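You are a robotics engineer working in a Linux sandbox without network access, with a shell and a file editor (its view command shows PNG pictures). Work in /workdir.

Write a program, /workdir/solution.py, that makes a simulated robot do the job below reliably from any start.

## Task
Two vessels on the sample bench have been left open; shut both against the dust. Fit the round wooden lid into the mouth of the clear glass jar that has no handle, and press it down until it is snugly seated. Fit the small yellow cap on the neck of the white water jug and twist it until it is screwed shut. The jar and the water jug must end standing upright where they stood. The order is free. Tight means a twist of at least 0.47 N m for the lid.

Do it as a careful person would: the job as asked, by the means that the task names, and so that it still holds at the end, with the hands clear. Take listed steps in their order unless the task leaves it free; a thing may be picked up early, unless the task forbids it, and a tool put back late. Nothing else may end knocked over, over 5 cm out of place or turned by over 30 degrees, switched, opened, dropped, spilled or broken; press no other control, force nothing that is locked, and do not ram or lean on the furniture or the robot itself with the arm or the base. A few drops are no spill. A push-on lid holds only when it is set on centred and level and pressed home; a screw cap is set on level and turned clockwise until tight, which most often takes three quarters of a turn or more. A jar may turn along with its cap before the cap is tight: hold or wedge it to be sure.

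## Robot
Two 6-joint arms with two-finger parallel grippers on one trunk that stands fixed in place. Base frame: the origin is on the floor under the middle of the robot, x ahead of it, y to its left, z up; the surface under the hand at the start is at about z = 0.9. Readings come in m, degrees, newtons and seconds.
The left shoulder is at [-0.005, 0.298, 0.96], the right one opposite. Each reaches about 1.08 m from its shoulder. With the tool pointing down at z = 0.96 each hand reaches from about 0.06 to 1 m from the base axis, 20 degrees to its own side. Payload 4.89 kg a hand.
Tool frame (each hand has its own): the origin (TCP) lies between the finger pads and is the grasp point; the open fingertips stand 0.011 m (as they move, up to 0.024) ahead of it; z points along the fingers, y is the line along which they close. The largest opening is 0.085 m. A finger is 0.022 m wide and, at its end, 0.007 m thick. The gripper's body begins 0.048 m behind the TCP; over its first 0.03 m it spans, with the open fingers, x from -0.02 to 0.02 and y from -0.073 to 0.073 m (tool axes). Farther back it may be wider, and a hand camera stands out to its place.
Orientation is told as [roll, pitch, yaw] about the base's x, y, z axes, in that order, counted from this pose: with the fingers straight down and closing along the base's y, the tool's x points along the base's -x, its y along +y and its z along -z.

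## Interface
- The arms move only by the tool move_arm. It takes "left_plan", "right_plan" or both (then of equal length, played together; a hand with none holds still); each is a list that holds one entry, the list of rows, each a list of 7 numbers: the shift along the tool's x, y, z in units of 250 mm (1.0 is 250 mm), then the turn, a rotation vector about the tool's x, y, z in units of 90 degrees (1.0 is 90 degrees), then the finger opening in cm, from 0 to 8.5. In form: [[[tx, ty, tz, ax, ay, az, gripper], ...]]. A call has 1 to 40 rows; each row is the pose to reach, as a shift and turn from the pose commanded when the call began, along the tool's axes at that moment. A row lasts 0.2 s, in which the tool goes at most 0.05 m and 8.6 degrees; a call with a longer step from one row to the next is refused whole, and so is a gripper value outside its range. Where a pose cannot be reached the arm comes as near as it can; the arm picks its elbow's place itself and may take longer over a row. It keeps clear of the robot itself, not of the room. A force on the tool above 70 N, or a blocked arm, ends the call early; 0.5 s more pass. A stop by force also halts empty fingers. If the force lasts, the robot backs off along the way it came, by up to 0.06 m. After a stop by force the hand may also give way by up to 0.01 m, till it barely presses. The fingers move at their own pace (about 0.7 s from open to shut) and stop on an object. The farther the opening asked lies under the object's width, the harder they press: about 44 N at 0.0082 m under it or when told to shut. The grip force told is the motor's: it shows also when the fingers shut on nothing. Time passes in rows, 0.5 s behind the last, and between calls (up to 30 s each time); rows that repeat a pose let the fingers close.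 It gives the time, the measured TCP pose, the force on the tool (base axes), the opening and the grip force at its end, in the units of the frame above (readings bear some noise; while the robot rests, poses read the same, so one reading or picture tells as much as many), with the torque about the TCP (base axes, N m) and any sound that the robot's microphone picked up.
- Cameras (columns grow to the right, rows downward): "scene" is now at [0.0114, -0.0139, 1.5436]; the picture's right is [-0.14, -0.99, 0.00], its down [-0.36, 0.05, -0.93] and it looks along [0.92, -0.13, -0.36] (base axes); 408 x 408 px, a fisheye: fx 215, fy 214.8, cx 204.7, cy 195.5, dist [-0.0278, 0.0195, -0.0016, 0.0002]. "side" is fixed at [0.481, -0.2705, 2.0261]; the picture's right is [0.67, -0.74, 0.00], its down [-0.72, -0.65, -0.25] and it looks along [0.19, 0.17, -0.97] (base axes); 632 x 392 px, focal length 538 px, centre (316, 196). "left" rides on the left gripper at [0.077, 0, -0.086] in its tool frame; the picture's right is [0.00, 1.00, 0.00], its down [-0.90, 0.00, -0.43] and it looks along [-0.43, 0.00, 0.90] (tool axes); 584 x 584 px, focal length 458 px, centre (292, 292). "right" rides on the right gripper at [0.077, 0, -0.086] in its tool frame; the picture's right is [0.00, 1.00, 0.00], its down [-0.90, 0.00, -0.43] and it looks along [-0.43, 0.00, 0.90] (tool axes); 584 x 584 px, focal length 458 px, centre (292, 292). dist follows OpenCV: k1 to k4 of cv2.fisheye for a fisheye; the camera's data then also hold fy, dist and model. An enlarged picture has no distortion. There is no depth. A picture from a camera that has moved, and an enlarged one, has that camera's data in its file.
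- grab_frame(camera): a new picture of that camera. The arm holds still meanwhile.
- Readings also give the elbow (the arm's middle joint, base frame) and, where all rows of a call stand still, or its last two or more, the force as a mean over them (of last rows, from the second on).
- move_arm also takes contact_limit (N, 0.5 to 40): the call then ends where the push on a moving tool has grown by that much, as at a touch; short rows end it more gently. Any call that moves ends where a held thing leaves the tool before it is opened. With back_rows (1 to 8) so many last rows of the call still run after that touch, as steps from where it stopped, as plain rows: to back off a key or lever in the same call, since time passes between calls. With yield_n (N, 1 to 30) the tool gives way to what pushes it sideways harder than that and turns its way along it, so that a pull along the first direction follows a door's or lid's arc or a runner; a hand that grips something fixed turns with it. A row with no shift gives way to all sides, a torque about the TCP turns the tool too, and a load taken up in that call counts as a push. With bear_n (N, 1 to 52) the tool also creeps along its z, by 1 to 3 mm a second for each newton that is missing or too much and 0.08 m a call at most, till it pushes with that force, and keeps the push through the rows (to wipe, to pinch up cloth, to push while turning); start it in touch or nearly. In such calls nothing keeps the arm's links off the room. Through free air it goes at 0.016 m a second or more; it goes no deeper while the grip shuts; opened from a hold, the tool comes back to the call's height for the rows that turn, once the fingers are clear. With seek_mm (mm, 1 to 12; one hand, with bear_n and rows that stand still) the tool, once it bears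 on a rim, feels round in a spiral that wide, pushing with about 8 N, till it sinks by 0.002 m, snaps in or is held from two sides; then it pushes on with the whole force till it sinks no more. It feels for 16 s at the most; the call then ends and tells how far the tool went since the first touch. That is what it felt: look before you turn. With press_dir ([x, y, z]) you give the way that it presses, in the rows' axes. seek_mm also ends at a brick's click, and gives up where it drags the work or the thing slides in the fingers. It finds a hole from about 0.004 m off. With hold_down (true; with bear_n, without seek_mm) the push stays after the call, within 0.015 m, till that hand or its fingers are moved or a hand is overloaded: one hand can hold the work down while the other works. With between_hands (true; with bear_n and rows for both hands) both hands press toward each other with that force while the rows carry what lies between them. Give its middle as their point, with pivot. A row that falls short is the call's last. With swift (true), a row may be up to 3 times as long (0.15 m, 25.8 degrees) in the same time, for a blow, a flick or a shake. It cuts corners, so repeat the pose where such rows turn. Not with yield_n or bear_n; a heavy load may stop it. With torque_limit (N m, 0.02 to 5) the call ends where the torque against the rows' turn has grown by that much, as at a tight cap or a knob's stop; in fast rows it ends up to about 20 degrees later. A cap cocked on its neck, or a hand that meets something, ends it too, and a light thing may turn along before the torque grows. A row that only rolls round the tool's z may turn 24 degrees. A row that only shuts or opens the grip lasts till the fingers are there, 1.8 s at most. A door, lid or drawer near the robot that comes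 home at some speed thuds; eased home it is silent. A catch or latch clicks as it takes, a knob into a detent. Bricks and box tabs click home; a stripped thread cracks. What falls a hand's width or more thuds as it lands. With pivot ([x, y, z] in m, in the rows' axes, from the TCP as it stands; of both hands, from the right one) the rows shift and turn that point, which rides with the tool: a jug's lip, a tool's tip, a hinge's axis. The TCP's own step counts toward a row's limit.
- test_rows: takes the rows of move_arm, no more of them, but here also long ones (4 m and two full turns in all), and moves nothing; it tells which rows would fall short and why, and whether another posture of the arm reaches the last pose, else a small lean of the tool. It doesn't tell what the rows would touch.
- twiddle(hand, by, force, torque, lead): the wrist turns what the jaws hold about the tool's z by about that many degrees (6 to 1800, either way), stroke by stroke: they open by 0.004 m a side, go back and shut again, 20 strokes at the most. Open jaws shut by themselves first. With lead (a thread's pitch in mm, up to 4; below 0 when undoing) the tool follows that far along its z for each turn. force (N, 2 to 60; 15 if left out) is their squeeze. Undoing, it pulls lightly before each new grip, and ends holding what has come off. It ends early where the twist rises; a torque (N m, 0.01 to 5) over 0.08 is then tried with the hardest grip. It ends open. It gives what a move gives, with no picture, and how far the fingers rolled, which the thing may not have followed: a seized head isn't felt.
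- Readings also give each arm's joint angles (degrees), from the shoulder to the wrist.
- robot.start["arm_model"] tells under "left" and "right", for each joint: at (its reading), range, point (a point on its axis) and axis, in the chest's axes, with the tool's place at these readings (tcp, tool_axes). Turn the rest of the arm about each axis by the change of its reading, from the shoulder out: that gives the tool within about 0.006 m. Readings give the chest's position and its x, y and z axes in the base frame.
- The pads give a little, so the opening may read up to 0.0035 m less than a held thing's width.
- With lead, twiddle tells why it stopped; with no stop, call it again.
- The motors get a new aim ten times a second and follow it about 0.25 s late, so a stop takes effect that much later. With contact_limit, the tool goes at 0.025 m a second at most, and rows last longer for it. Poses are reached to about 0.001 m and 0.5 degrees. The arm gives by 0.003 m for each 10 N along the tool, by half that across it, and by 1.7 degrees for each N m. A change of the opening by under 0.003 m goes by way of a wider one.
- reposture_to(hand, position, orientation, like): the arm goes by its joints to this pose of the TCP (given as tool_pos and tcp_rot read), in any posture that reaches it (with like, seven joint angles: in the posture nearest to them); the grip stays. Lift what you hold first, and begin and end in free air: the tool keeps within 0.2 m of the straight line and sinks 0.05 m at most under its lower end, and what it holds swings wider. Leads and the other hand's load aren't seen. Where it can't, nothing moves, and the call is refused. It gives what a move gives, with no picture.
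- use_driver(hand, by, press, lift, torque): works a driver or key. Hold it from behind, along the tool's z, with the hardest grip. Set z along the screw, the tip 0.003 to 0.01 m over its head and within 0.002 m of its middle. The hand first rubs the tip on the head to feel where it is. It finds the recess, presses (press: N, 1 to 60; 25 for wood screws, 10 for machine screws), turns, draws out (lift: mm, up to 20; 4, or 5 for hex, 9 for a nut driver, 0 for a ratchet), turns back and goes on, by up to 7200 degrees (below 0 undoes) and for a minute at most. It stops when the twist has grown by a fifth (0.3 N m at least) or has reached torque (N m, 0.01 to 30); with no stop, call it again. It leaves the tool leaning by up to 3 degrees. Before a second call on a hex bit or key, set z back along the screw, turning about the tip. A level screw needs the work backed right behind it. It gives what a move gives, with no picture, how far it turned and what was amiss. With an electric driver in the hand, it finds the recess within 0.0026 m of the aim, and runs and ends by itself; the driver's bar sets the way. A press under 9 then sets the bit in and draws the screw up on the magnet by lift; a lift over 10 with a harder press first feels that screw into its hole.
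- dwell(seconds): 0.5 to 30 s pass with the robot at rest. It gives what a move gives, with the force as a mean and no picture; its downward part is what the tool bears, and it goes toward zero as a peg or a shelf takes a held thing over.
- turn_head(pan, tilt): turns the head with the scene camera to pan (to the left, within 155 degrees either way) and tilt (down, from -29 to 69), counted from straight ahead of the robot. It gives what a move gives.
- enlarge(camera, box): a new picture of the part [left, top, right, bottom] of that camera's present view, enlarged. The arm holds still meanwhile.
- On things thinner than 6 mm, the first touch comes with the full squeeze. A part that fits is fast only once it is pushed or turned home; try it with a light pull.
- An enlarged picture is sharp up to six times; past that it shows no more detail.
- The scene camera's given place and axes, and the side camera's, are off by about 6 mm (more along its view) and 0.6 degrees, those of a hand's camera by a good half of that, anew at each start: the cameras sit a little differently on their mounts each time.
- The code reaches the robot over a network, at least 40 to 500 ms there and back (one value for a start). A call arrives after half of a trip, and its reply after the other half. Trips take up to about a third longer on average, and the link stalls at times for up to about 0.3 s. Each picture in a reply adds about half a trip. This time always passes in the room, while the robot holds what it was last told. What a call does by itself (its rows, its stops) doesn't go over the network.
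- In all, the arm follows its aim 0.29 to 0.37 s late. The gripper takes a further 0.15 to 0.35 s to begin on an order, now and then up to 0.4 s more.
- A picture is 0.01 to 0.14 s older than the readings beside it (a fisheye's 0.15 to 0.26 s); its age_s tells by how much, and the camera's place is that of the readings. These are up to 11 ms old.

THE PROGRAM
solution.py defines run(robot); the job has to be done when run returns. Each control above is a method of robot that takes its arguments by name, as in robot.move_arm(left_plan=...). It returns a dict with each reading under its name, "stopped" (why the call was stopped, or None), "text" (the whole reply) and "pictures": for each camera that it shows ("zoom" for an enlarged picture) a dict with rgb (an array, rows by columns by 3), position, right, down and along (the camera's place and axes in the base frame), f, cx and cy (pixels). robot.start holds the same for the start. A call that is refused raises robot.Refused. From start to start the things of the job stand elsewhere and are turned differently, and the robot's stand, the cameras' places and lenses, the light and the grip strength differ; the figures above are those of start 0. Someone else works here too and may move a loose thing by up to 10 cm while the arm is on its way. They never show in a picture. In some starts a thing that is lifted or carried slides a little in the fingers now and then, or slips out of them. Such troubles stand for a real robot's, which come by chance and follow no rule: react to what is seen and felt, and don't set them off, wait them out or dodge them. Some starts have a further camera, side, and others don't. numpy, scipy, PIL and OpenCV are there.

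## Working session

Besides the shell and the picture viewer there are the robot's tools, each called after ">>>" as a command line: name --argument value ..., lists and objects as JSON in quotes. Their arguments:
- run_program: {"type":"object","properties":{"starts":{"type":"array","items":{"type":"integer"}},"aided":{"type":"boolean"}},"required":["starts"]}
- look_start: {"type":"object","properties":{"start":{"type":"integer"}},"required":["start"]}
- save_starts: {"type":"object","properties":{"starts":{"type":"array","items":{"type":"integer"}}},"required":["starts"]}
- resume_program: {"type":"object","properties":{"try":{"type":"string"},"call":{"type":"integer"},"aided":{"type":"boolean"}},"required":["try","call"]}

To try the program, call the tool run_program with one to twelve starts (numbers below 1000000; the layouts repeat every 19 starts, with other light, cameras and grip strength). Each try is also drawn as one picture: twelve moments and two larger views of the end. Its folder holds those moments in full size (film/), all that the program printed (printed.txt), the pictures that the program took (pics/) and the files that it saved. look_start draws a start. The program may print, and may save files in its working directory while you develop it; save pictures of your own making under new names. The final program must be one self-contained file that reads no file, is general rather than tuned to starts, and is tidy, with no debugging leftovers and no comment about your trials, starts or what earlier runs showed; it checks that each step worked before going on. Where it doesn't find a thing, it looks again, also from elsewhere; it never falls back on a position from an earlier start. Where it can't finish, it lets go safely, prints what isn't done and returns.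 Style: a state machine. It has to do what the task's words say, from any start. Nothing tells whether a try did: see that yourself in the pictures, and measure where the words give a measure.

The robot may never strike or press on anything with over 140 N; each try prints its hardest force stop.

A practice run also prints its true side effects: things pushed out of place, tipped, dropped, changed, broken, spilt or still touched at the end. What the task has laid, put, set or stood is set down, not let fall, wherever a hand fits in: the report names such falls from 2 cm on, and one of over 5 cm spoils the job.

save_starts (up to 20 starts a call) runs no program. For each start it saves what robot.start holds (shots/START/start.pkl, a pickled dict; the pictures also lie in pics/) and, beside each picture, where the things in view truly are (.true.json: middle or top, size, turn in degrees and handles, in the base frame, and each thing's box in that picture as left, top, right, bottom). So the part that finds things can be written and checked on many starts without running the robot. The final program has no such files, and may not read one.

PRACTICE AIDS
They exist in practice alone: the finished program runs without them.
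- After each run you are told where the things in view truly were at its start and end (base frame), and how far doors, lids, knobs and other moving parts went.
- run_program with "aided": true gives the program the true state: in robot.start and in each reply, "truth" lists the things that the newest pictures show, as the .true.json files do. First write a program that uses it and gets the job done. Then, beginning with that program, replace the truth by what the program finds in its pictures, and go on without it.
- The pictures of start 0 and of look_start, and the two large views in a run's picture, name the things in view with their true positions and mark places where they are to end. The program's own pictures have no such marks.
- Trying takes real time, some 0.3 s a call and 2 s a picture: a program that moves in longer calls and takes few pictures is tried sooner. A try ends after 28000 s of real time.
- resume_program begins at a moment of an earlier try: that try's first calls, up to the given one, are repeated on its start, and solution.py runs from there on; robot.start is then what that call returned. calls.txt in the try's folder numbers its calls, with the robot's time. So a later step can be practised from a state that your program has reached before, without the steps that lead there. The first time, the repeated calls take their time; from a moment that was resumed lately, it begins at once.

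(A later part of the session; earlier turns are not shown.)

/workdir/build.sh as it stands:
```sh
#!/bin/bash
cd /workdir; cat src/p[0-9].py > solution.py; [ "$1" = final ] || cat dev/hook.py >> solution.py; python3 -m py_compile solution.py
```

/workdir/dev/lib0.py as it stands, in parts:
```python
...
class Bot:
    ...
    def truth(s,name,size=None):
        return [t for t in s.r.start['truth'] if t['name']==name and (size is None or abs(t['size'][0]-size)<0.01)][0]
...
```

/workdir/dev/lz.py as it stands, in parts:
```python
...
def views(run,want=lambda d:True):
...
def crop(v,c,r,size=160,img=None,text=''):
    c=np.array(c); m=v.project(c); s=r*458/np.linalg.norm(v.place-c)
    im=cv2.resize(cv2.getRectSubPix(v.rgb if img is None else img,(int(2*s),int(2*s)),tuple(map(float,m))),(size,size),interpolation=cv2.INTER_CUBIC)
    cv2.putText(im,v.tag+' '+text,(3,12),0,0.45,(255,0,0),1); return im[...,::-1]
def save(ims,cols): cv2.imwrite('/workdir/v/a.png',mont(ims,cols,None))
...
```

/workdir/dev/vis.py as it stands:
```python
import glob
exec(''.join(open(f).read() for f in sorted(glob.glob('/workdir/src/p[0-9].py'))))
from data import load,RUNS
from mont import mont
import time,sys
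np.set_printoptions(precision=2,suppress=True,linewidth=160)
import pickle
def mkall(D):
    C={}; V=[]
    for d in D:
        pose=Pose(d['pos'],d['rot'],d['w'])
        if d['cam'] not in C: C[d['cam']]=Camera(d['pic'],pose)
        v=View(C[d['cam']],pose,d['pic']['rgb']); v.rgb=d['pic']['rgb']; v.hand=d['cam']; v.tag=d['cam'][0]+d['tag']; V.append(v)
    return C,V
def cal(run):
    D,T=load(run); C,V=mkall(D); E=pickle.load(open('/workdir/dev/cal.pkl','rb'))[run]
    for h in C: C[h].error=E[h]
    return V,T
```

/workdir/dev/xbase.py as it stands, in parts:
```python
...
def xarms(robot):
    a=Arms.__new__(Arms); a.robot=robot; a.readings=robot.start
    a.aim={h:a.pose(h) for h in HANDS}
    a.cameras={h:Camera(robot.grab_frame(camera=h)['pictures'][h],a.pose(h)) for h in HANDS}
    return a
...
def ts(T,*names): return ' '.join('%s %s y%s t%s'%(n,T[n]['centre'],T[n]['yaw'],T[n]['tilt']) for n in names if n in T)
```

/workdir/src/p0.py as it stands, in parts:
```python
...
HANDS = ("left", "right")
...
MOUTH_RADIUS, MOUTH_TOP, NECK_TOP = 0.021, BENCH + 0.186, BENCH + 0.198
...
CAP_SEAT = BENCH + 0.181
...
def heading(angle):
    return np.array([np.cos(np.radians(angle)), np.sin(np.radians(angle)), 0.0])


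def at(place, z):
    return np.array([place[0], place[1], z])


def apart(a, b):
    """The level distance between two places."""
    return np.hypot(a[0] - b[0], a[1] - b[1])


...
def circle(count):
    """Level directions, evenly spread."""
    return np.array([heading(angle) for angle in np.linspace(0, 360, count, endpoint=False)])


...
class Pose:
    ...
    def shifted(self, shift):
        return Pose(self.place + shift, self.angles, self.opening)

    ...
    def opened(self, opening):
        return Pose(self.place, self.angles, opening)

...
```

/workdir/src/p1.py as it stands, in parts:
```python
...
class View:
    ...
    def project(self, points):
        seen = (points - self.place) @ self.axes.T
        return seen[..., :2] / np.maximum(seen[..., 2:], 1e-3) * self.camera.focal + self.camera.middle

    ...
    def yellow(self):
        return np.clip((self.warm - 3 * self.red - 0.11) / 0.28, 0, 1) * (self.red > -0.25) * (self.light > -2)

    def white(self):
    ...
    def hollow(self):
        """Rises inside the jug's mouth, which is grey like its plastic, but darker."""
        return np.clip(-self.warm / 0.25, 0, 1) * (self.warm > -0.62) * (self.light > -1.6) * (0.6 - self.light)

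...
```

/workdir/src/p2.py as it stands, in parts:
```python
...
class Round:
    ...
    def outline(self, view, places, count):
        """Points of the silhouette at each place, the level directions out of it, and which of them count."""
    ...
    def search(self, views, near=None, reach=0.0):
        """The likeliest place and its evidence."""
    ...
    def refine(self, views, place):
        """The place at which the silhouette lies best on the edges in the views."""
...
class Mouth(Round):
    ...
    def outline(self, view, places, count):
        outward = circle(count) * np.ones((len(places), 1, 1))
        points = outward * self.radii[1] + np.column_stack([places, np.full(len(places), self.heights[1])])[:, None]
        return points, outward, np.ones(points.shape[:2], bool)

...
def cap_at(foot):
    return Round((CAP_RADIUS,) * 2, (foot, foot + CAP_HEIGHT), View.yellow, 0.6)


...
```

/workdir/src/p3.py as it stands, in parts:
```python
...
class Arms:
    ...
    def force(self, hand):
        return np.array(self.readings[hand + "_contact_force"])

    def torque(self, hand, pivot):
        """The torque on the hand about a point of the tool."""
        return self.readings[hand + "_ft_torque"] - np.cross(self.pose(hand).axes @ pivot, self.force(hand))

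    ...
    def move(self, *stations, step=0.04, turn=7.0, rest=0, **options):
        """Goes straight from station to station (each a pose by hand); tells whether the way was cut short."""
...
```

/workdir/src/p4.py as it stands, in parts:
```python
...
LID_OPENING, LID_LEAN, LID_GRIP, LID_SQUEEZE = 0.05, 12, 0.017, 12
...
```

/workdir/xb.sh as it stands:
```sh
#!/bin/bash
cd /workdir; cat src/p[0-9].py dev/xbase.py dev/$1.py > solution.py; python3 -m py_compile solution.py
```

```bash
cd /workdir; sed -n '/== hover_lid #28/,/== hover_lid #80/p' runs/038_start63/log.txt | sed -E 's/ w0\.[0-9]+ g[0-9.]+//g; s/jug \[.*lid \[/lid [/; s/cap \[.*//' | cut -c1-200 | head -48
```

```text
== hover_lid #28
  #29 t81 L [0.5632, 0.0722, 1.1407] [0.4, -11.5, -171.9] F[8.6, -3.9, -0.2] T[-0.05, -0.18, 0.25] R [0.4531, 0.0586, 1.1415] [0.3, -12.0, 7.7] F[-7.2, 3.9, -1.7] T[0.06, 0.08, 0.24] 
  #30 look left jar [0.508, 0.065, 0.982] y-54.0 t0 lid [0.51, 0.069, 1.113] y87.0 t9 
  #31 look right jar [0.508, 0.065, 0.982] y-54.0 t0 lid [0.51, 0.069, 1.113] y87.0 t9 
   search shade 0.900 [0.5127 0.0653] 0.73
   spot jar moved 1.2 err [-0.8 -0.5]
  #32 t84 L [0.5609, 0.0714, 1.112] [0.4, -11.5, -171.8] F[9.1, -5.0, 0.4] T[-0.06, -0.16, 0.28] R [0.451, 0.0575, 1.1132] [0.4, -11.9, 7.9] F[-9.4, 4.0, -0.5] T[0.12, 0.12, 0.29] 
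  #33 look left jar [0.508, 0.065, 0.982] y-54.0 t0 lid [0.507, 0.068, 1.085] y87.0 t9 
  #34 look right jar [0.508, 0.065, 0.982] y-54.0 t0 lid [0.507, 0.068, 1.085] y87.0 t9 
   search shade 0.900 [0.511  0.0653] 0.70
   spot jar moved 0.1 err [-0.7 -0.5]
== seat_lid #34
  #35 t88 L [0.5612, 0.0711, 1.1033] [0.4, -11.4, -171.9] F[9.0, -4.6, -0.3] T[-0.06, -0.13, 0.28] R [0.452, 0.0586, 1.1038] [0.4, -11.9, 7.8] F[-9.0, 4.3, -0.4] T[0.04, 0.12, 0.28] 
  #36 t90 L [0.5614, 0.0707, 1.1022] [0.4, -11.4, -171.8] F[8.7, -4.8, -0.3] T[-0.04, -0.14, 0.31] R [0.4521, 0.0583, 1.1023] [0.4, -11.9, 7.9] F[-8.6, 4.1, -1.0] T[0.08, 0.14, 0.3] 
  #37 t91 L [0.5615, 0.0705, 1.1005] [0.4, -11.4, -171.8] F[10.0, -5.0, -0.9] T[-0.02, -0.16, 0.3] R [0.4526, 0.0581, 1.101] [0.4, -11.9, 7.9] F[-9.3, 5.0, -0.4] T[0.07, 0.15, 0.3] 
  #38 t93 L [0.5617, 0.0701, 1.0997] [0.3, -11.4, -171.8] F[8.3, -5.3, 1.2] T[-0.01, -0.11, 0.29] R [0.4527, 0.0578, 1.0994] [0.5, -11.9, 7.9] F[-8.6, 3.7, 0.8] T[0.12, 0.13, 0.31] 
  #39 t95 L [0.5618, 0.0699, 1.0993] [0.0, -11.4, -171.8] F[8.3, -3.9, 4.6] T[0.24, -0.07, 0.26] R [0.4531, 0.0578, 1.0986] [0.6, -12.0, 7.9] F[-10.5, 2.7, 2.5] T[0.15, 0.15, 0.27] 
  #40 t97 L [0.5623, 0.0708, 1.1007] [0.4, -11.5, -171.8] F[8.5, -4.0, -0.2] T[-0.04, -0.12, 0.25] R [0.4524, 0.0572, 1.0995] [0.4, -11.9, 7.8] F[-8.4, 3.2, -1.3] T[0.01, 0.11, 0.31] 
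  #41 t99 L [0.5613, 0.0687, 1.0997] [0.3, -11.4, -171.9] F[9.4, -3.1, 0.9] T[0.04, -0.13, 0.21] R [0.4519, 0.0561, 1.099] [0.5, -12.0, 7.8] F[-8.0, 2.4, 0.6] T[0.11, 0.13, 0.28] 
  #42 t101 L [0.5613, 0.0686, 1.0992] [0.0, -11.5, -171.8] F[7.9, -2.4, 5.0] T[0.2, -0.06, 0.26] R [0.4517, 0.0556, 1.0985] [0.5, -12.1, 7.7] F[-8.0, 3.8, 2.3] T[0.15, 0.12, 0.26] 
  #43 t102 L [0.5613, 0.0684, 1.0998] [0.4, -11.5, -171.9] F[7.3, -4.3, 0.6] T[-0.04, -0.15, 0.29] R [0.4524, 0.0561, 1.1001] [0.4, -12.0, 7.8] F[-8.1, 4.9, -0.1] T[0.04, 0.14, 0.26] 
  #44 t104 L [0.5608, 0.0677, 1.0997] [0.2, -11.5, -171.8] F[8.5, -4.8, 2.0] T[0.08, -0.1, 0.35] R [0.4517, 0.055, 1.0997] [0.5, -12.0, 7.8] F[-8.4, 4.1, 0.1] T[0.14, 0.11, 0.3] 
  #45 t106 L [0.5609, 0.0676, 1.0997] [0.1, -11.4, -171.8] F[8.1, -3.3, 3.9] T[0.15, -0.08, 0.29] R [0.4516, 0.0549, 1.099] [0.5, -12.0, 7.9] F[-8.9, 4.1, 1.6] T[0.12, 0.12, 0.32] 
  #46 t108 L [0.5613, 0.0673, 1.1] [0.4, -11.5, -171.9] F[9.6, -5.2, 0.3] T[-0.08, -0.16, 0.26] R [0.4523, 0.0547, 1.1008] [0.4, -11.9, 7.9] F[-8.1, 4.2, 0.7] T[0.07, 0.16, 0.27] 
  #47 t110 L [0.5608, 0.0664, 1.0997] [0.1, -11.4, -171.8] F[8.7, -2.8, 2.7] T[0.14, -0.12, 0.31] R [0.4516, 0.0537, 1.0992] [0.6, -12.1, 7.8] F[-8.0, 5.4, 0.9] T[0.14, 0.1, 0.32] 
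  #48 t112 L [0.5602, 0.0659, 1.1013] [0.4, -11.4, -171.8] F[10.3, -4.7, -0.3] T[-0.05, -0.2, 0.28] R [0.4515, 0.0537, 1.1008] [0.4, -11.9, 7.9] F[-9.5, 5.2, -0.3] T[0.06, 0.15, 0.31] 
  #49 t114 L [0.5599, 0.0657, 1.1009] [0.5, -11.4, -171.9] F[10.1, -3.1, 2.5] T[-0.15, -0.14, 0.35] R [0.4505, 0.0522, 1.0998] [0.5, -12.0, 7.9] F[-9.4, 5.0, 0.3] T[0.07, 0.2, 0.31] 
  #50 t116 L [0.5599, 0.0649, 1.1001] [0.4, -11.5, -172.1] F[7.6, -1.5, 6.2] T[-0.02, -0.08, 0.17] R [0.4507, 0.0521, 1.0996] [0.6, -12.1, 7.8] F[-9.7, 3.6, 2.8] T[0.13, 0.13, 0.28] 
  #51 t117 L [0.5594, 0.0644, 1.1006] [0.4, -11.4, -171.8] F[11.0, -4.4, 0.3] T[-0.03, -0.13, 0.34] R [0.4508, 0.0522, 1.1017] [0.5, -11.9, 7.9] F[-10.3, 4.4, 0.3] T[0.06, 0.19, 0.36] 
  #52 t119 L [0.5587, 0.0641, 1.1001] [0.3, -11.4, -171.8] F[9.4, -3.9, 1.9] T[-0.02, -0.17, 0.32] R [0.45, 0.0519, 1.1011] [0.6, -12.1, 7.8] F[-7.7, 4.8, 0.6] T[0.1, 0.11, 0.26] 
  #53 t121 L [0.5588, 0.064, 1.0999] [0.3, -11.5, -171.9] F[7.9, -3.6, 2.9] T[0.01, -0.11, 0.29] R [0.4499, 0.0517, 1.1004] [0.5, -12.2, 7.7] F[-6.8, 4.0, 2.1] T[0.14, 0.07, 0.21] 
  #54 t123 L [0.5583, 0.0637, 1.1007] [0.4, -11.5, -171.9] F[8.3, -4.2, 0.4] T[-0.07, -0.12, 0.27] R [0.4494, 0.0515, 1.1008] [0.4, -12.0, 7.8] F[-8.8, 3.9, 0.8] T[0.08, 0.15, 0.31] 
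  #55 t125 L [0.5585, 0.0628, 1.0999] [0.5, -11.5, -171.9] F[8.6, -2.8, 1.3] T[-0.09, -0.12, 0.29] R [0.4496, 0.0497, 1.1001] [0.5, -12.1, 7.8] F[-7.6, 4.6, 1.9] T[0.12, 0.15, 0.27] 
  #56 t127 L [0.5586, 0.063, 1.1026] [0.4, -11.5, -172.0] F[8.4, -4.6, 0.0] T[-0.02, -0.14, 0.23] R [0.4493, 0.0495, 1.1018] [0.4, -12.0, 7.8] F[-8.0, 3.6, 0.0] T[0.01, 0.13, 0.21] 
  #57 t129 L [0.5586, 0.0629, 1.1015] [0.4, -11.5, -172.0] F[7.8, -3.4, 0.4] T[-0.07, -0.11, 0.29] R [0.4495, 0.05, 1.1013] [0.4, -12.0, 7.8] F[-8.7, 4.6, -0.7] T[0.07, 0.15, 0.23] 
  #58 t130 L [0.5592, 0.0635, 1.1007] [0.5, -11.5, -172.0] F[6.9, -3.3, 2.8] T[-0.11, -0.07, 0.26] R [0.4499, 0.0501, 1.0997] [0.5, -12.0, 7.8] F[-7.6, 4.5, 1.7] T[0.12, 0.15, 0.29] 
  #59 t132 L [0.5593, 0.0632, 1.1018] [0.4, -11.5, -172.0] F[8.6, -3.8, 0.0] T[-0.05, -0.13, 0.26] R [0.4499, 0.0495, 1.1024] [0.4, -12.0, 7.8] F[-8.3, 3.3, 0.1] T[0.09, 0.12, 0.26] 
  #60 t134 L [0.5596, 0.0645, 1.1009] [0.4, -11.5, -171.9] F[8.1, -4.3, 0.2] T[-0.06, -0.1, 0.27] R [0.4498, 0.051, 1.1013] [0.4, -12.0, 7.8] F[-8.0, 3.1, -0.6] T[0.06, 0.08, 0.29] 
  #61 t136 L [0.5598, 0.0643, 1.0993] [0.5, -11.6, -172.0] F[6.8, -3.4, 1.3] T[-0.15, -0.08, 0.21] R [0.4506, 0.0513, 1.1006] [0.5, -12.1, 7.8] F[-8.3, 2.9, 2.0] T[0.11, 0.11, 0.23] 
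  #62 t138 L [0.5595, 0.0645, 1.1005] [0.4, -11.5, -172.0] F[7.6, -3.8, -0.7] T[-0.07, -0.13, 0.24] R [0.4511, 0.0522, 1.1027] [0.4, -12.0, 7.8] F[-8.2, 3.5, -0.4] T[0.04, 0.1, 0.25] 
  #63 t140 L [0.5603, 0.0671, 1.1] [0.4, -11.5, -171.9] F[8.0, -4.0, -0.1] T[-0.08, -0.14, 0.27] R [0.4511, 0.0534, 1.1009] [0.4, -12.0, 7.8] F[-8.7, 2.7, 0.2] T[0.09, 0.13, 0.27] 
  #64 t142 L [0.5597, 0.0656, 1.0992] [0.6, -11.5, -171.9] F[8.5, -5.2, 2.0] T[-0.14, -0.1, 0.31] R [0.4506, 0.0528, 1.1004] [0.5, -12.0, 7.8] F[-9.4, 4.3, 1.2] T[0.11, 0.1, 0.29] 
  #65 t144 L [0.5595, 0.0663, 1.1009] [0.5, -11.5, -171.9] F[8.2, -4.5, 0.0] T[-0.08, -0.17, 0.31] R [0.4508, 0.0533, 1.1021] [0.4, -11.9, 7.9] F[-10.1, 4.9, -0.8] T[0.09, 0.17, 0.32] 
  #66 t145 L [0.5592, 0.0664, 1.1002] [0.5, -11.5, -171.9] F[9.5, -4.9, 0.4] T[-0.07, -0.14, 0.32] R [0.45, 0.0528, 1.101] [0.4, -12.0, 7.8] F[-9.1, 4.5, -0.1] T[0.1, 0.12, 0.28] 
  #67 t147 L [0.5588, 0.0656, 1.099] [0.5, -11.5, -171.9] F[7.6, -4.4, 2.6] T[-0.12, -0.15, 0.28] R [0.4499, 0.0528, 1.1005] [0.5, -12.0, 7.8] F[-8.7, 3.5, 1.1] T[0.06, 0.12, 0.25] 
  #68 t149 L [0.5589, 0.0666, 1.1006] [0.4, -11.4, -171.8] F[10.7, -4.9, -0.2] T[-0.07, -0.17, 0.29] R [0.4497, 0.0525, 1.1027] [0.4, -11.9, 7.9] F[-9.4, 5.2, -0.2] T[0.04, 0.18, 0.32] 
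  #69 t151 L [0.557, 0.0663, 1.0995] [0.4, -11.4, -171.9] F[9.1, -4.2, -0.4] T[-0.12, -0.17, 0.27] R [0.4483, 0.054, 1.1009] [0.5, -12.0, 7.8] F[-7.9, 4.4, 0.3] T[0.07, 0.14, 0.29] 
  #70 t153 L [0.557, 0.0658, 1.099] [0.5, -11.5, -171.9] F[9.0, -3.5, 2.0] T[-0.09, -0.11, 0.28] R [0.4482, 0.0539, 1.1006] [0.6, -12.2, 7.7] F[-7.6, 3.1, 2.8] T[0.11, 0.07, 0.25] 
```

```bash
cd /workdir; head -c 900 runs/038_start69/printed.txt; echo; grep -h "spot jar" runs/03[078]*/log.txt | head -0; for r in runs/03[078]_*; do echo "$(basename $r) $(awk '/^==/{s=$2} /spot jar/&&s=="hover_lid"{print $5,$6,$7,$8}' $r/log.txt | head -6| tr '\n' ' ' | sed 's/err//g')"; done
```

```text
survey#0 find_things#9 reach_for_lid#14 grasp_lid#17 hover_lid#27 
TROUBLE the lid slipped from the hands
let_go#28 survey#29 find_things#39 look_elsewhere#44 find_things#47 press_lid#52 (top 7.0)

AGAIN the lid did not go home in the jar
centre_lid#58 release_lid#67 press_lid#69 (top 5.7)

AGAIN the lid did not go home in the jar
centre_lid#76 release_lid#85 press_lid#87 (top 5.0)

AGAIN the lid did not go home in the jar
centre_lid#94 release_lid#102 press_lid#104 (top 5.5)

AGAIN the lid did not go home in the jar
centre_lid#111 release_lid#119 press_lid#121 (top 5.2)

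AGAIN the lid did not go home in the jar
centre_lid#128 release_lid#136 press_lid#138 (top 5.1)

AGAIN the lid did not go home in the jar
centre_lid#145 release_lid#154 press_lid#156 (top 5.5)

TROUBLE the lid did not go home in the jar
let_go#163 survey#163 find_things#172 look_elsewhere#177 find_things#180 press_lid#1
030_start57  [1.8 1. ]  [1.8 0.7]  
030_start58  [0.4 0. ]  [ 1.4 -0.6]  [ 0.9 -0.2]  [ 1.1 -0.1] 
037_start60 
037_start61 
037_start62  [1. 0.5]   [3.9 0.6]  
037_start65  [0.6 0.3]   [0.1 0.1]  
038_start63  [-0.8 -0.5]   [-0.7 -0.5]   [-0.6 -0.2]   [-1.1 0.8]   [-1. 0.1]   [-1. -0.1]  
038_start64  [1. 1.1]   [0.5 1. ] 
038_start66  [1. 0.5]   [ 0.2 -0.2]  [1.2 0. ]  [1.4 0.4]  
038_start67  [3.5 0.3]   [3.6 0.3]  
038_start68  [0.5 0.6]   [0.8 0.8]  
038_start69 
038_start70  [1.2 0.5]   [1.3 0.5]  
038_start79  [1.3 0.4]   [1.2 0.3]   [1.6 0.2]   [1.9 0.5]   [ 0.9 -0.2]  [ 0.8 -0.1] 
```

```bash
cd /workdir; f(){ sed -n "/^  #$2 /,/^  #$3 /p" runs/$1/log.txt | grep -E "^  #" | grep -v "look right" | sed -E 's/ g[0-9.]+//g; s/jar \[.*lid \[/lid [/; s/cap \[.*//; s/stopped in row/STOP/; s/, /,/g' | cut -c1-190; echo; }; f 038_start63 23 30; f 038_start69 22 31; f 038_start79 29 48; f 038_start64 23 30; f 038_start67 24 31
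```

```text
  #23 t62 L [0.5962,0.2169,0.9356] [0.0,-12.1,-172.8] F[-0.7,0.0,0.7] T[0.0,0.0,0.0] w0.0503 R [0.4647,0.2014,0.9369] [-0.1,-11.9,7.6] F[0.1,-0.7,0.1] T[0.01,-0.01,-0.03] w0.0502 
  #24 t64 L [0.5864,0.218,0.9359] [0.2,-11.5,-172.2] F[6.2,-2.0,1.0] T[-0.03,-0.13,0.17] w0.0506 R [0.4731,0.2023,0.936] [0.1,-12.1,7.5] F[-5.1,2.6,-0.4] T[0.03,0.1,0.16] w0.0507 
  #25 t66 L [0.586,0.2172,0.9359] [0.2,-11.3,-172.4] F[8.5,-1.0,0.4] T[0.0,-0.16,0.11] w0.0511 R [0.4731,0.2025,0.936] [0.1,-12.0,7.7] F[-8.6,1.0,1.4] T[0.02,0.14,0.21] w0.0507 
  #26 t68 L [0.5856,0.2165,0.937] [0.2,-11.2,-172.4] F[10.1,-1.5,-0.6] T[-0.01,-0.14,0.06] w0.0511 R [0.4732,0.202,0.936] [0.2,-11.9,7.7] F[-10.3,2.3,0.7] T[0.04,0.15,0.29] w0.0507 
  #27 t70 L [0.5857,0.2176,0.9377] [0.2,-11.1,-172.2] F[12.3,-2.0,1.4] T[-0.05,-0.2,0.16] w0.0511 R [0.4735,0.2024,0.9363] [0.3,-11.6,7.9] F[-12.8,2.3,-0.6] T[0.06,0.23,0.28] w0.0507 
  #28 t76 L [0.5837,0.2156,1.1414] [0.4,-11.4,-171.9] F[8.8,-4.3,0.1] T[-0.06,-0.13,0.27] w0.0506 R [0.4741,0.2029,1.141] [0.4,-11.9,7.8] F[-8.6,4.1,-0.7] T[0.06,0.15,0.31] w0.0507 
  #29 t81 L [0.5632,0.0722,1.1407] [0.4,-11.5,-171.9] F[8.6,-3.9,-0.2] T[-0.05,-0.18,0.25] w0.0506 R [0.4531,0.0586,1.1415] [0.3,-12.0,7.7] F[-7.2,3.9,-1.7] T[0.06,0.08,0.24] w0.0507 
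  #30 look left lid [0.51,0.069,1.113] y87.0 t9 

  #22 t56 L [0.4152,0.1713,0.9357] [0.1,-11.9,-10.3] F[0.0,0.1,-0.1] T[0.01,0.0,-0.01] w0.0506 R [0.5436,0.1476,0.9351] [-0.1,-12.0,170.1] F[-0.4,-0.5,0.3] T[0.0,0.0,0.03] w0.0504 
  #23 t58 L [0.4232,0.1694,0.9352] [0.1,-11.8,-10.2] F[-4.4,0.1,0.7] T[0.01,0.07,0.0] w0.051 R [0.5357,0.1492,0.9363] [0.3,-11.9,169.7] F[3.9,0.2,0.5] T[-0.02,-0.08,-0.11] w0.0504 
  #24 t60 L [0.4234,0.1694,0.9351] [0.1,-11.6,-10.2] F[-7.4,0.1,1.2] T[0.0,0.08,0.05] w0.051 R [0.5356,0.1492,0.9363] [0.3,-11.7,169.6] F[7.4,-0.2,0.0] T[0.0,-0.1,-0.12] w0.0504 
  #25 t61 L [0.4235,0.1692,0.9352] [0.1,-11.4,-10.2] F[-9.0,0.9,1.2] T[0.04,0.15,0.05] w0.051 R [0.5356,0.1492,0.9364] [0.3,-11.6,169.7] F[8.8,-1.2,0.9] T[-0.05,-0.13,-0.12] w0.0504 
  #26 t63 L [0.4237,0.169,0.935] [0.2,-11.3,-10.1] F[-12.0,1.6,2.4] T[0.04,0.15,0.11] w0.051 R [0.5355,0.1493,0.9369] [0.3,-11.5,169.7] F[12.9,-2.1,-1.0] T[-0.03,-0.16,-0.06] w0.0504 
  #27 t69 L [0.4241,0.1689,1.1402] [-0.1,-11.5,-10.0] F[-10.9,2.3,0.1] T[0.08,0.14,0.02] w0.0514 R [0.5358,0.1488,1.1406] [0.3,-11.5,169.5] F[11.2,-2.4,0.0] T[-0.07,-0.21,-0.04] w0.0506 
  #28 t74 L [0.4297,0.0015,1.1404] [-0.2,-11.9,-9.9] F[0.1,0.1,0.1] T[0.02,0.0,0.0] w0.0503 R [0.5334,-0.0162,1.1412] [0.2,-12.0,169.8] F[-0.2,-0.9,0.2] T[0.0,0.0,0.0] w0.0502 
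  #29 t75 L [0.429,0.0021,1.1702] [-0.2,-11.9,-9.9] F[0.1,0.0,0.2] T[0.0,0.03,-0.01] w0.0503 R [0.5342,-0.016,1.17] [0.2,-11.9,169.7] F[-0.1,0.8,-0.1] T[0.01,0.01,-0.01] w0.0502 
  #30 t81 L [0.4201,0.1343,1.2661] [0.2,-8.3,-0.5] F[0.1,0.7,0.8] T[0.02,-0.01,-0.02] w0.0851 R [0.5404,-0.2119,1.2763] [0.2,-13.8,6.6] F[0.5,0.6,0.1] T[-0.01,-0.02,0.03] w0.0848 
  #31 t82 L [0.4203,0.139,1.2701] [0.3,-8.3,0.0] F[-0.4,0.9,-1.2] T[0.01,0.03,0.02] w0.0851 R [0.5407,-0.22,1.2808] [0.2,-13.8,0.0] F[0.1,-0.4,0.1] T[-0.01,0.04,-0.02] w0.0848 

  #29 t69 L [0.5955,0.153,0.9372] [0.1,-12.1,175.0] F[-0.3,0.3,0.8] T[0.01,-0.02,-0.01] w0.0505 R [0.465,0.1661,0.9354] [0.2,-12.1,-5.0] F[0.6,-0.1,1.1] T[0.03,-0.03,-0.02] w0.05 
  #30 t71 L [0.5864,0.1556,0.9368] [0.0,-11.5,174.7] F[5.6,1.7,0.3] T[0.03,-0.08,-0.11] w0.0507 R [0.4729,0.1649,0.9356] [0.1,-11.7,-5.0] F[-5.8,1.1,1.0] T[-0.02,0.1,-0.02] w0.0508 
  #31 t73 L [0.5863,0.1555,0.9371] [0.0,-11.4,174.7] F[6.8,1.3,0.5] T[0.01,-0.11,-0.13] w0.0513 R [0.4732,0.1652,0.9355] [0.0,-11.5,-5.1] F[-7.6,-2.0,1.4] T[-0.07,0.12,-0.09] w0.0513 
  #32 t74 L [0.5862,0.1554,0.9372] [-0.1,-11.2,174.6] F[12.4,2.2,-0.5] T[0.01,-0.21,-0.15] w0.0513 R [0.4734,0.1653,0.9355] [0.0,-11.4,-5.1] F[-11.4,-1.2,1.6] T[-0.04,0.17,-0.11] w0.0513 
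  #33 t76 L [0.5856,0.1556,0.9376] [-0.1,-11.0,174.6] F[14.7,2.4,0.2] T[0.01,-0.24,-0.14] w0.0513 R [0.4736,0.1654,0.9355] [0.0,-11.3,-5.1] F[-12.8,-1.7,1.4] T[-0.05,0.18,-0.13] w0.0516 
  #34 t82 L [0.5843,0.1545,1.1418] [0.3,-11.4,175.2] F[7.2,-3.9,-0.3] T[-0.04,-0.12,0.32] w0.0502 R [0.475,0.1665,1.1396] [0.2,-11.3,-5.0] F[-9.1,5.5,-0.4] T[0.09,0.14,0.1] w0.0511 
  #35 t86 L [0.5639,0.0415,1.1417] [0.3,-11.3,175.4] F[12.4,-5.3,0.6] T[-0.09,-0.21,0.36] w0.0502 R [0.4551,0.0539,1.1402] [0.2,-11.2,-5.1] F[-11.4,5.5,-1.0] T[0.08,0.2,0.07] w0.0511 
  #36 look left lid [0.511,0.049,1.112] y88.0 t4 
  #38 t88 L [0.5647,0.042,1.1118] [0.4,-11.3,175.3] F[9.6,-5.3,-0.4] T[-0.07,-0.19,0.39] w0.0502 R [0.4559,0.0541,1.1104] [0.2,-11.2,-4.9] F[-10.4,5.8,-0.5] T[0.1,0.18,0.18] w0.0516 
  #39 look left lid [0.511,0.049,1.082] y88.0 t4 
  #41 t90 L [0.5652,0.0424,1.1408] [0.3,-11.4,175.3] F[9.6,-4.3,0.2] T[-0.1,-0.17,0.31] w0.0502 R [0.4562,0.0551,1.1404] [0.2,-11.3,-5.0] F[-10.4,4.9,-0.6] T[0.08,0.13,0.13] w0.0516 
  #42 t94 L [0.533,0.114,1.1409] [0.3,-11.4,175.2] F[8.6,-4.7,0.8] T[-0.07,-0.15,0.31] w0.0502 R [0.4244,0.1275,1.1409] [0.2,-11.3,-5.0] F[-8.9,4.9,-0.1] T[0.1,0.16,0.11] w0.0509 
  #43 look left lid [0.48,0.122,1.112] y87.0 t4 
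  #45 t96 L [0.5333,0.1145,1.1114] [0.3,-11.4,175.2] F[8.2,-5.2,0.0] T[-0.08,-0.13,0.3] w0.0502 R [0.4249,0.1272,1.1111] [0.3,-11.3,-4.9] F[-8.2,4.9,0.7] T[0.09,0.12,0.16] w0.0509 
  #46 look left lid [0.48,0.122,1.082] y88.0 t4 
  #48 t98 L [0.5336,0.1151,1.1028] [0.3,-11.3,175.3] F[9.4,-6.7,-0.7] T[-0.14,-0.2,0.35] w0.0502 R [0.425,0.1274,1.1016] [0.3,-11.2,-4.8] F[-10.2,5.7,0.1] T[0.06,0.17,0.2] w0.0509 

  #23 t64 L [0.4242,0.1741,0.9352] [-0.2,-11.9,-12.7] F[-4.1,-0.5,1.1] T[-0.02,0.07,-0.12] w0.0504 R [0.5356,0.1486,0.9361] [0.0,-11.6,167.8] F[4.6,-0.9,-0.9] T[0.04,-0.09,0.1] w0.0502 
  #24 t66 L [0.4243,0.1737,0.9352] [-0.2,-11.8,-12.6] F[-7.2,2.4,0.5] T[0.02,0.1,-0.09] w0.0504 R [0.5355,0.1486,0.936] [0.0,-11.5,167.8] F[6.4,-2.5,0.9] T[-0.03,-0.09,0.12] w0.0502 
  #25 t68 L [0.4241,0.1736,0.9352] [-0.3,-11.6,-12.8] F[-11.6,1.2,1.0] T[0.03,0.13,-0.19] w0.0504 R [0.5349,0.1478,0.9364] [0.0,-11.3,167.7] F[9.7,-0.9,-0.6] T[0.01,-0.14,0.07] w0.0502 
  #26 t70 L [0.4243,0.1735,0.9352] [-0.3,-11.6,-12.7] F[-11.5,2.0,2.0] T[-0.01,0.22,-0.15] w0.0504 R [0.535,0.1478,0.936] [0.0,-11.3,167.7] F[10.4,-2.0,0.3] T[-0.06,-0.2,0.08] w0.0502 
  #27 t72 L [0.4245,0.1734,0.9352] [-0.2,-11.5,-12.7] F[-14.2,2.6,2.5] T[0.0,0.21,-0.13] w0.0504 R [0.5351,0.1479,0.936] [0.0,-11.2,167.8] F[12.8,-2.5,2.3] T[-0.06,-0.19,0.12] w0.0502 
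  #28 t78 L [0.4248,0.1742,1.1402] [-0.3,-11.3,-12.8] F[-14.6,2.4,-1.4] T[-0.02,0.24,-0.19] w0.0504 R [0.5353,0.1486,1.1408] [0.2,-11.2,167.5] F[14.4,-2.1,0.3] T[0.02,-0.26,0.13] w0.0508 
  #29 t83 L [0.392,0.003,1.1399] [-0.2,-11.3,-12.6] F[-13.0,3.9,-0.7] T[0.03,0.27,-0.09] w0.0512 R [0.502,-0.0218,1.1422] [0.3,-11.2,167.7] F[14.5,-4.6,-1.1] T[-0.08,-0.25,0.19] w0.0508 
  #30 look left lid [0.447,-0.01,1.118] y90.0 t1 

  #24 t58 L [0.5859,0.2673,0.9361] [-0.1,-11.7,-172.3] F[4.2,-0.5,-0.7] T[0.01,-0.1,0.02] w0.051 R [0.4724,0.2524,0.9367] [-0.1,-11.7,7.6] F[-4.6,1.2,0.3] T[0.05,0.04,0.13] w0.0503 
  #25 t59 L [0.5858,0.2674,0.936] [-0.1,-11.5,-172.3] F[7.3,-0.6,-0.5] T[0.01,-0.09,0.07] w0.051 R [0.4726,0.2524,0.9367] [-0.1,-11.6,7.7] F[-7.1,1.2,0.3] T[0.04,0.11,0.19] w0.0507 
  #26 t61 L [0.5855,0.2673,0.9361] [-0.1,-11.4,-172.5] F[9.3,0.1,-0.1] T[0.0,-0.18,-0.09] w0.051 R [0.4724,0.2531,0.9368] [-0.1,-11.5,7.7] F[-8.6,0.3,0.7] T[0.02,0.13,0.16] w0.0503 
  #27 t62 L [0.5858,0.2676,0.9373] [-0.1,-11.2,-172.6] F[12.0,0.6,-0.7] T[-0.01,-0.18,-0.09] w0.051 R [0.4731,0.2536,0.9368] [-0.1,-11.3,7.7] F[-11.3,-1.3,1.1] T[0.0,0.16,0.13] w0.0503 
  #28 t64 L [0.5859,0.2674,0.9369] [-0.1,-11.1,-172.7] F[13.5,1.8,-0.3] T[0.0,-0.24,-0.16] w0.051 R [0.4732,0.2538,0.9368] [-0.1,-11.3,7.7] F[-13.6,-2.1,1.4] T[-0.02,0.22,0.13] w0.0503 
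  #29 t69 L [0.5852,0.2677,1.1414] [-0.1,-11.2,-172.6] F[17.3,0.1,-1.0] T[0.05,-0.3,-0.01] w0.0511 R [0.4731,0.2536,1.1418] [-0.1,-11.1,7.9] F[-16.6,-0.2,-0.6] T[-0.06,0.29,0.15] w0.0511 
  #30 t74 L [0.49,0.122,1.1411] [-0.1,-11.2,-172.7] F[16.9,1.4,-0.7] T[0.03,-0.27,-0.09] w0.0511 R [0.3778,0.1082,1.1412] [-0.1,-11.1,7.6] F[-16.6,-2.3,-0.7] T[-0.03,0.3,0.15] w0.0512 
  #31 look left lid [0.434,0.116,1.118] y88.0 t1 
```

```bash
cd /workdir; cat dev/xbase.py; ls dev/x*.py; sed -n 24,30p runs/038_start69/calls.txt; grep -n "^  #28 " runs/038_start69/log.txt | cut -c150-400; grep -E "^  #32 " runs/038_start69/log.txt | cut -c1-250
```

```text
np.set_printoptions(precision=3,suppress=True,linewidth=200)
def xarms(robot):
    a=Arms.__new__(Arms); a.robot=robot; a.readings=robot.start
    a.aim={h:a.pose(h) for h in HANDS}
    a.cameras={h:Camera(robot.grab_frame(camera=h)['pictures'][h],a.pose(h)) for h in HANDS}
    return a
def truth(robot,cam='right'):
    o={}
    for t in robot.grab_frame(camera=cam)['truth']:
        n={'sample jar':'jar','deionised water jug':'jug'}.get(t['name'],t['name'])
        if n=='lid' and t['size'][0]<0.06: n='cap'
        o[n]=t
    return o
def ts(T,*names): return ' '.join('%s %s y%s t%s'%(n,T[n]['centre'],T[n]['yaw'],T[n]['tilt']) for n in names if n in T)
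dev/x1.py
dev/x2.py
dev/x3.py
dev/x4.py
dev/x5.py
dev/x6.py
dev/x7.py
dev/x8.py
dev/x9.py
dev/xbase.py
dev/xt.py
24 59.6 s move_arm
25 61.3 s move_arm
26 63.0 s move_arm
27 68.7 s move_arm
28 74.3 s move_arm
29 75.4 s move_arm
30 81.1 s move_arm
169.8] F[-0.2, -0.9, 0.2] T[0.0, 0.0, 0.0] w0.0502 g0.0 
  #32 look left jar [0.482, -0.007, 0.982] y52.0 t0 jug [0.667, -0.23, 0.999] y-39.0 t0 lid [0.482, -0.001, 1.073] y73.0 t14 cap [0.44, -0.2, 0.911] y90.0 t0
```

```bash
cd /workdir; cat > dev/x10.py <<'E'
def run(robot):
    a=xarms(robot); 
    for h in HANDS: a.aim[h]=a.aim[h].opened(LID_OPENING)
    ax=169.7; al,ac=heading(ax),heading(ax+90)
    def rep(tag,look=True):
        f=(a.force('left')-a.force('right'))/2
        print(tag,'sq %.1f ac %.1f up %.1f'%(f@al,f@ac,f[2]),'Tz',[a.readings[h+'_ft_torque'][2] for h in HANDS],a.readings['stopped'] or '',ts(truth(robot,'left'),'lid') if look else '')
        return f@al>3
    def mv(d,step,rest=3): a.move({h:a.aim[h].shifted(np.array(d)) for h in HANDS},step=step,rest=rest)
    rep('start')
    for d in ([0,-0.05,0],[0,0.05,0],[0,-0.1,0],[0,0.1,0],[0,-0.14,0],[0,0.14,0],[0.002,-0.168,0],[0,0.168,0],[0.002,-0.168,0]):
        mv(d,0.01)
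        if not rep(str(d)): break
E
./xb.sh x10
```

```text
(no output)
```

>>> resume_program --try "038_start69" --call 27 --aided true

```text
start 69: the program ran to its end; ended at 80 s after 9 calls; force stops 0; side effects: none; picture: runs/039_start69/film.png
truly, at the start (base frame, m): sample jar middle [0.482, -0.007, 0.982], turned 51.0 degrees; deionised water jug middle [0.667, -0.23, 0.999], turned -39.0 degrees; lid middle [0.48, 0.16, 0.913], turned 90.0 degrees; lid middle [0.44, -0.2, 0.911], turned 90.0 degrees; measuring jug middle [0.567, -0.42, 0.972], turned -70.0 degrees; sponge middle [0.44, 0.3, 0.916]
truly, at the end (base frame, m): sample jar middle [0.482, -0.007, 0.982], turned 51.0 degrees; deionised water jug middle [0.667, -0.23, 0.999], turned -39.0 degrees; lid middle [0.483, 0.095, 0.913], turned -115.0 degrees; rubber stamp middle [0.767, 0.08, 0.939], turned -90.0 degrees; sponge middle [0.44, 0.3, 0.916]; sample scale tare button middle [0.616, 0.31, 0.964], slid to -0.0 (shut 0.0, open 0.002); ink pad middle [0.747, -0.06, 0.908], turned -90.0 degrees; lid middle [0.44, -0.2, 0.911], turned 90.0 degrees; spray bottle trigger middle [0.88, 0.137, 1.125], turned to -0.0 degrees (shut 0.0, open 20.0); left sample bench drawer middle [0.528, 0.129, 0.778], slid to 0.0 (shut 0.0, open 0.415); spray bottle middle [0.88, 0.1, 1.035], turned -90.0 degrees; sample scale middle [0.76, 0.37, 1.11], turned -90.0 degrees
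truly, parts that move: sample scale tare button slides from 0 (shut) to 2 (open) mm: -0 at the start, -0 to -0 on the way, -0 at the end; spray bottle trigger turns from 0 (shut) to 20 (open) degrees: -0 at the start, -0 to -0 on the way, -0 at the end; left sample bench drawer slides from 0 (shut) to 415 (open) mm: 0 at the start, 0 to 0 on the way, 0 at the end
start sq 11.1 ac -0.3 up -0.0 Tz [0.05, -0.03]  lid [0.48, 0.159, 1.118] y91.0 t0
[0, -0.05, 0] sq 12.4 ac -1.2 up -0.1 Tz [0.11, 0.03]  lid [0.479, 0.11, 1.117] y91.0 t1
[0, 0.05, 0] sq 10.5 ac -1.0 up 0.0 Tz [0.09, 0.01]  lid [0.48, 0.159, 1.117] y91.0 t0
[0, -0.1, 0] sq 0.1 ac -0.1 up -0.1 Tz [0.02, -0.01]  lid [0.483, 0.095, 0.913] y-115.0 t180
```

```bash
cd /workdir; ./build.sh; awk '/== hover_cap #160/{f=1} f' runs/038_start79/log.txt | grep -E "search|spot|follow" | head -14 | cut -c1-100; awk '/== tighten_cap #396/{f=1} f' runs/038_start79/log.txt | grep -E "search|spot|==" | head -30 | cut -c1-100; cd dev; cat > h7.py <<'E'
from lz import *
ims=[]
for v in views('038_start79',lambda d:int(d['tag']) in (163,164,166,167,337,338,398,399,422,423,443,444)):
    c=at(v.L['jug']['centre'],MOUTH_TOP)
    m=v.hollow()/1.5 if v.n<390 else v.yellow()
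    ims+=[crop(v,c,0.075,200),crop(v,c,0.075,200,np.dstack([np.uint8(np.clip(m*(0.3+0.7*v.open),0,1)*255)]*3))]
save(ims,6)
E
python3 h7.py
```

```text
   follow [ 9.6091 -0.     26.3289] 34.0 err [-0.942  -0.2487 -0.2009]
   follow [ 9.6091 -0.     26.3289] 34.0 err [-0.4043 -0.6685  0.1992]
   search hollow 1.086 [ 0.5107 -0.111 ] 0.78
   spot jug moved 19.3 err [ -9.  -17.4]
   follow [ 9.6091 -0.     26.3289] 34.0 err [-0.4043 -0.6685  0.1992]
   follow [ 9.6091 -0.     26.3289] 34.0 err [ 0.2635  0.335  -0.1008]
   search hollow 1.086 [ 0.5103 -0.0981] 0.58
   spot jug moved 13.9 err [-12.2  -3.9]
   follow [ 9.6091 -0.     26.3289] 34.0 err [ 0.2635  0.335  -0.1008]
   follow [ 9.6091 -0.     26.3289] 34.0 err [ 0.3038 -0.5569 -0.0771]
   search hollow 1.086 [ 0.4841 -0.1314] 0.63
   spot jug moved 42.1 err [-35.2 -39.3]
   follow [ 9.6091 -0.     26.3289] 34.0 err [ 0.3038 -0.5569 -0.0771]
   follow [ 9.6091 -0.     26.3289] 34.0 err [-0.5274 -0.4417 -0.589 ]
== tighten_cap #396
   search yellow 1.081 [ 0.5263 -0.087 ] 0.42
   spot jug moved 10.9 err [5.3 9.9]
== let_go #399
== survey #399
== find_things #408
   search shade 0.900 [ 0.507 -0.088] 0.41
   search shade 0.900 [ 0.525  -0.3273] 0.68
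   search yellow 0.900 [1.0193 0.1183] 0.11
   search lid_colour 0.908 [0.483 0.297] 0.09
   search lid_colour 1.064 [0.4813 0.1107] 0.74
   search yellow 1.081 [0.5517 0.192 ] 0.17
   search hollow 1.086 [0.6817 0.228 ] 0.22
   search yellow 1.081 [0.827  0.0187] 0.11
   search hollow 1.086 [0.8561 0.0584] 0.13
   search yellow 1.081 [ 0.5227 -0.0953] 0.63
== run_cap_down #421
   search yellow 1.081 [ 0.5209 -0.0959] 0.34
== let_go #423
== survey #424
== find_things #433
   search shade 0.900 [ 0.5077 -0.088 ] 0.43
   search shade 0.900 [ 0.525  -0.3273] 0.67
   search yellow 0.900 [1.02   0.1183] 0.11
   search lid_colour 0.908 [0.4837 0.2977] 0.09
   search lid_colour 1.064 [0.4813 0.1107] 0.76
   search yellow 1.081 [0.8263 0.018 ] 0.12
   search hollow 1.086 [0.8561 0.0584] 0.13
   search yellow 1.081 [ 0.5227 -0.0953] 0.65
== run_cap_down #442
```

View /workdir/v/a.png

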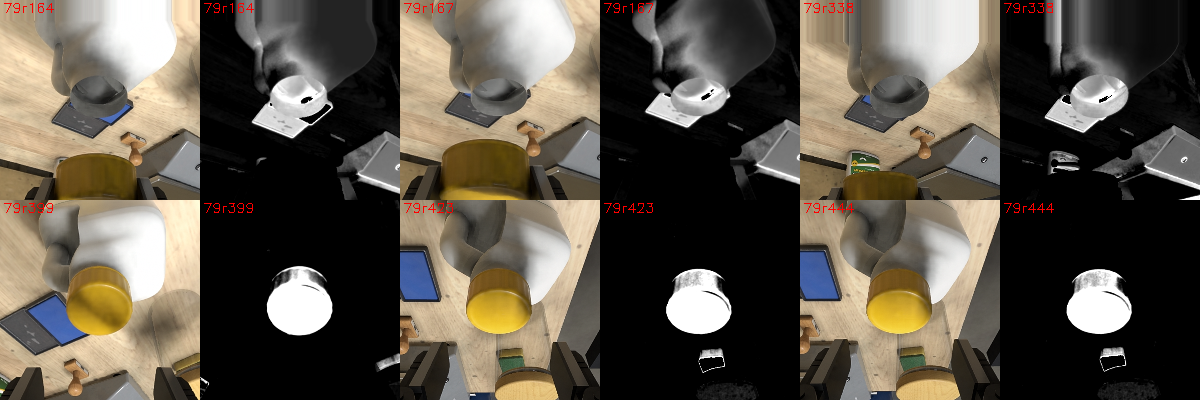

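```bash
cd /workdir; python3 - <<'E'
def sub(f,a,b):
    p=open(f).read(); assert p.count(a)>=1,(f,a); open(f,'w').write(p.replace(a,b))
sub('src/p1.py',"""        return np.clip((self.warm - 3 * self.red - 0.11) / 0.28, 0, 1) * (self.red > -0.25) * (self.light > -2)
""","""        beyond_wood = self.warm - self.red - np.minimum(2 * self.red, 0.28) - 0.11
        return np.clip(beyond_wood / 0.28, 0, 1) * (abs(self.red - 0.05) < 0.3) * (self.light > -2)
""")
E
cd dev; cat > h8.py <<'E'
from lz import *
ims=[]; o=[]
for run in sorted(glob.glob('/workdir/runs/03[078]_*')):
    k=0
    for v in views(run,lambda d:d['state'] in('tighten_cap','run_cap_down')):
        k+=1
        if k>3 or 'cap' not in v.T: continue
        c=np.array(v.T['cap']['centre']); S=cap_at(CAP_SEAT); pl,e=S.search([v],c,0.13); r=S.refine([v],pl)
        o.append('%s z%.3f t%d e%.2f d%.1f'%(v.tag,c[2],v.T['cap']['tilt'],e,apart(r,c)*1000))
        if e<0.55 or apart(r,c)>0.002:
            P,_,cnt=S.outline(v,c[None,:2],60); im=v.rgb.copy(); m=np.dstack([np.uint8(v.yellow()*(0.3+0.7*v.open)*255)]*3)
            for p in v.project(P[0][cnt[0]]):
                for i in (im,m): cv2.circle(i,tuple(np.int32(p+.5)),1,(255,0,0),-1)
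            ims+=[crop(v,c,0.04,200,im),crop(v,c,0.04,200,m)]
print(' | '.join(o)); save(ims[:18],6)
E
python3 h8.py
```

```text
57r79 z1.093 t0 e0.79 d1.5 | 57r115 z1.091 t0 e0.44 d2.0 | 57r136 z1.091 t0 e0.44 d2.1 | 58r145 z1.093 t0 e0.75 d0.4 | 58r181 z1.091 t0 e0.45 d2.2 | 62r85 z1.093 t0 e0.50 d0.9 | 62r120 z1.091 t0 e0.42 d2.7 | 65r89 z1.093 t0 e0.84 d0.6 | 65r126 z1.091 t0 e0.53 d3.1 | 63r233 z1.093 t0 e0.68 d0.9 | 63r268 z1.091 t0 e0.44 d1.8 | 64r78 z1.093 t0 e0.62 d2.4 | 64r113 z1.091 t0 e0.44 d2.2 | 66r85 z1.093 t0 e0.73 d1.6 | 66r121 z1.091 t0 e0.50 d1.0 | 67r84 z1.093 t0 e0.62 d0.6 | 67r119 z1.091 t0 e0.43 d2.4 | 68r77 z1.093 t0 e0.71 d0.4 | 68r112 z1.091 t0 e0.48 d1.8 | 69r717 z1.093 t0 e0.54 d1.6 | 69r752 z1.091 t0 e0.41 d1.2 | 69r767 z1.091 t0 e0.43 d1.0 | 70r81 z1.093 t0 e0.58 d1.0 | 70r116 z1.091 t0 e0.40 d2.4 | 79r364 z1.093 t0 e0.59 d0.9 | 79r399 z1.091 t0 e0.41 d11.0 | 79r423 z1.091 t0 e0.40 d2.5
```

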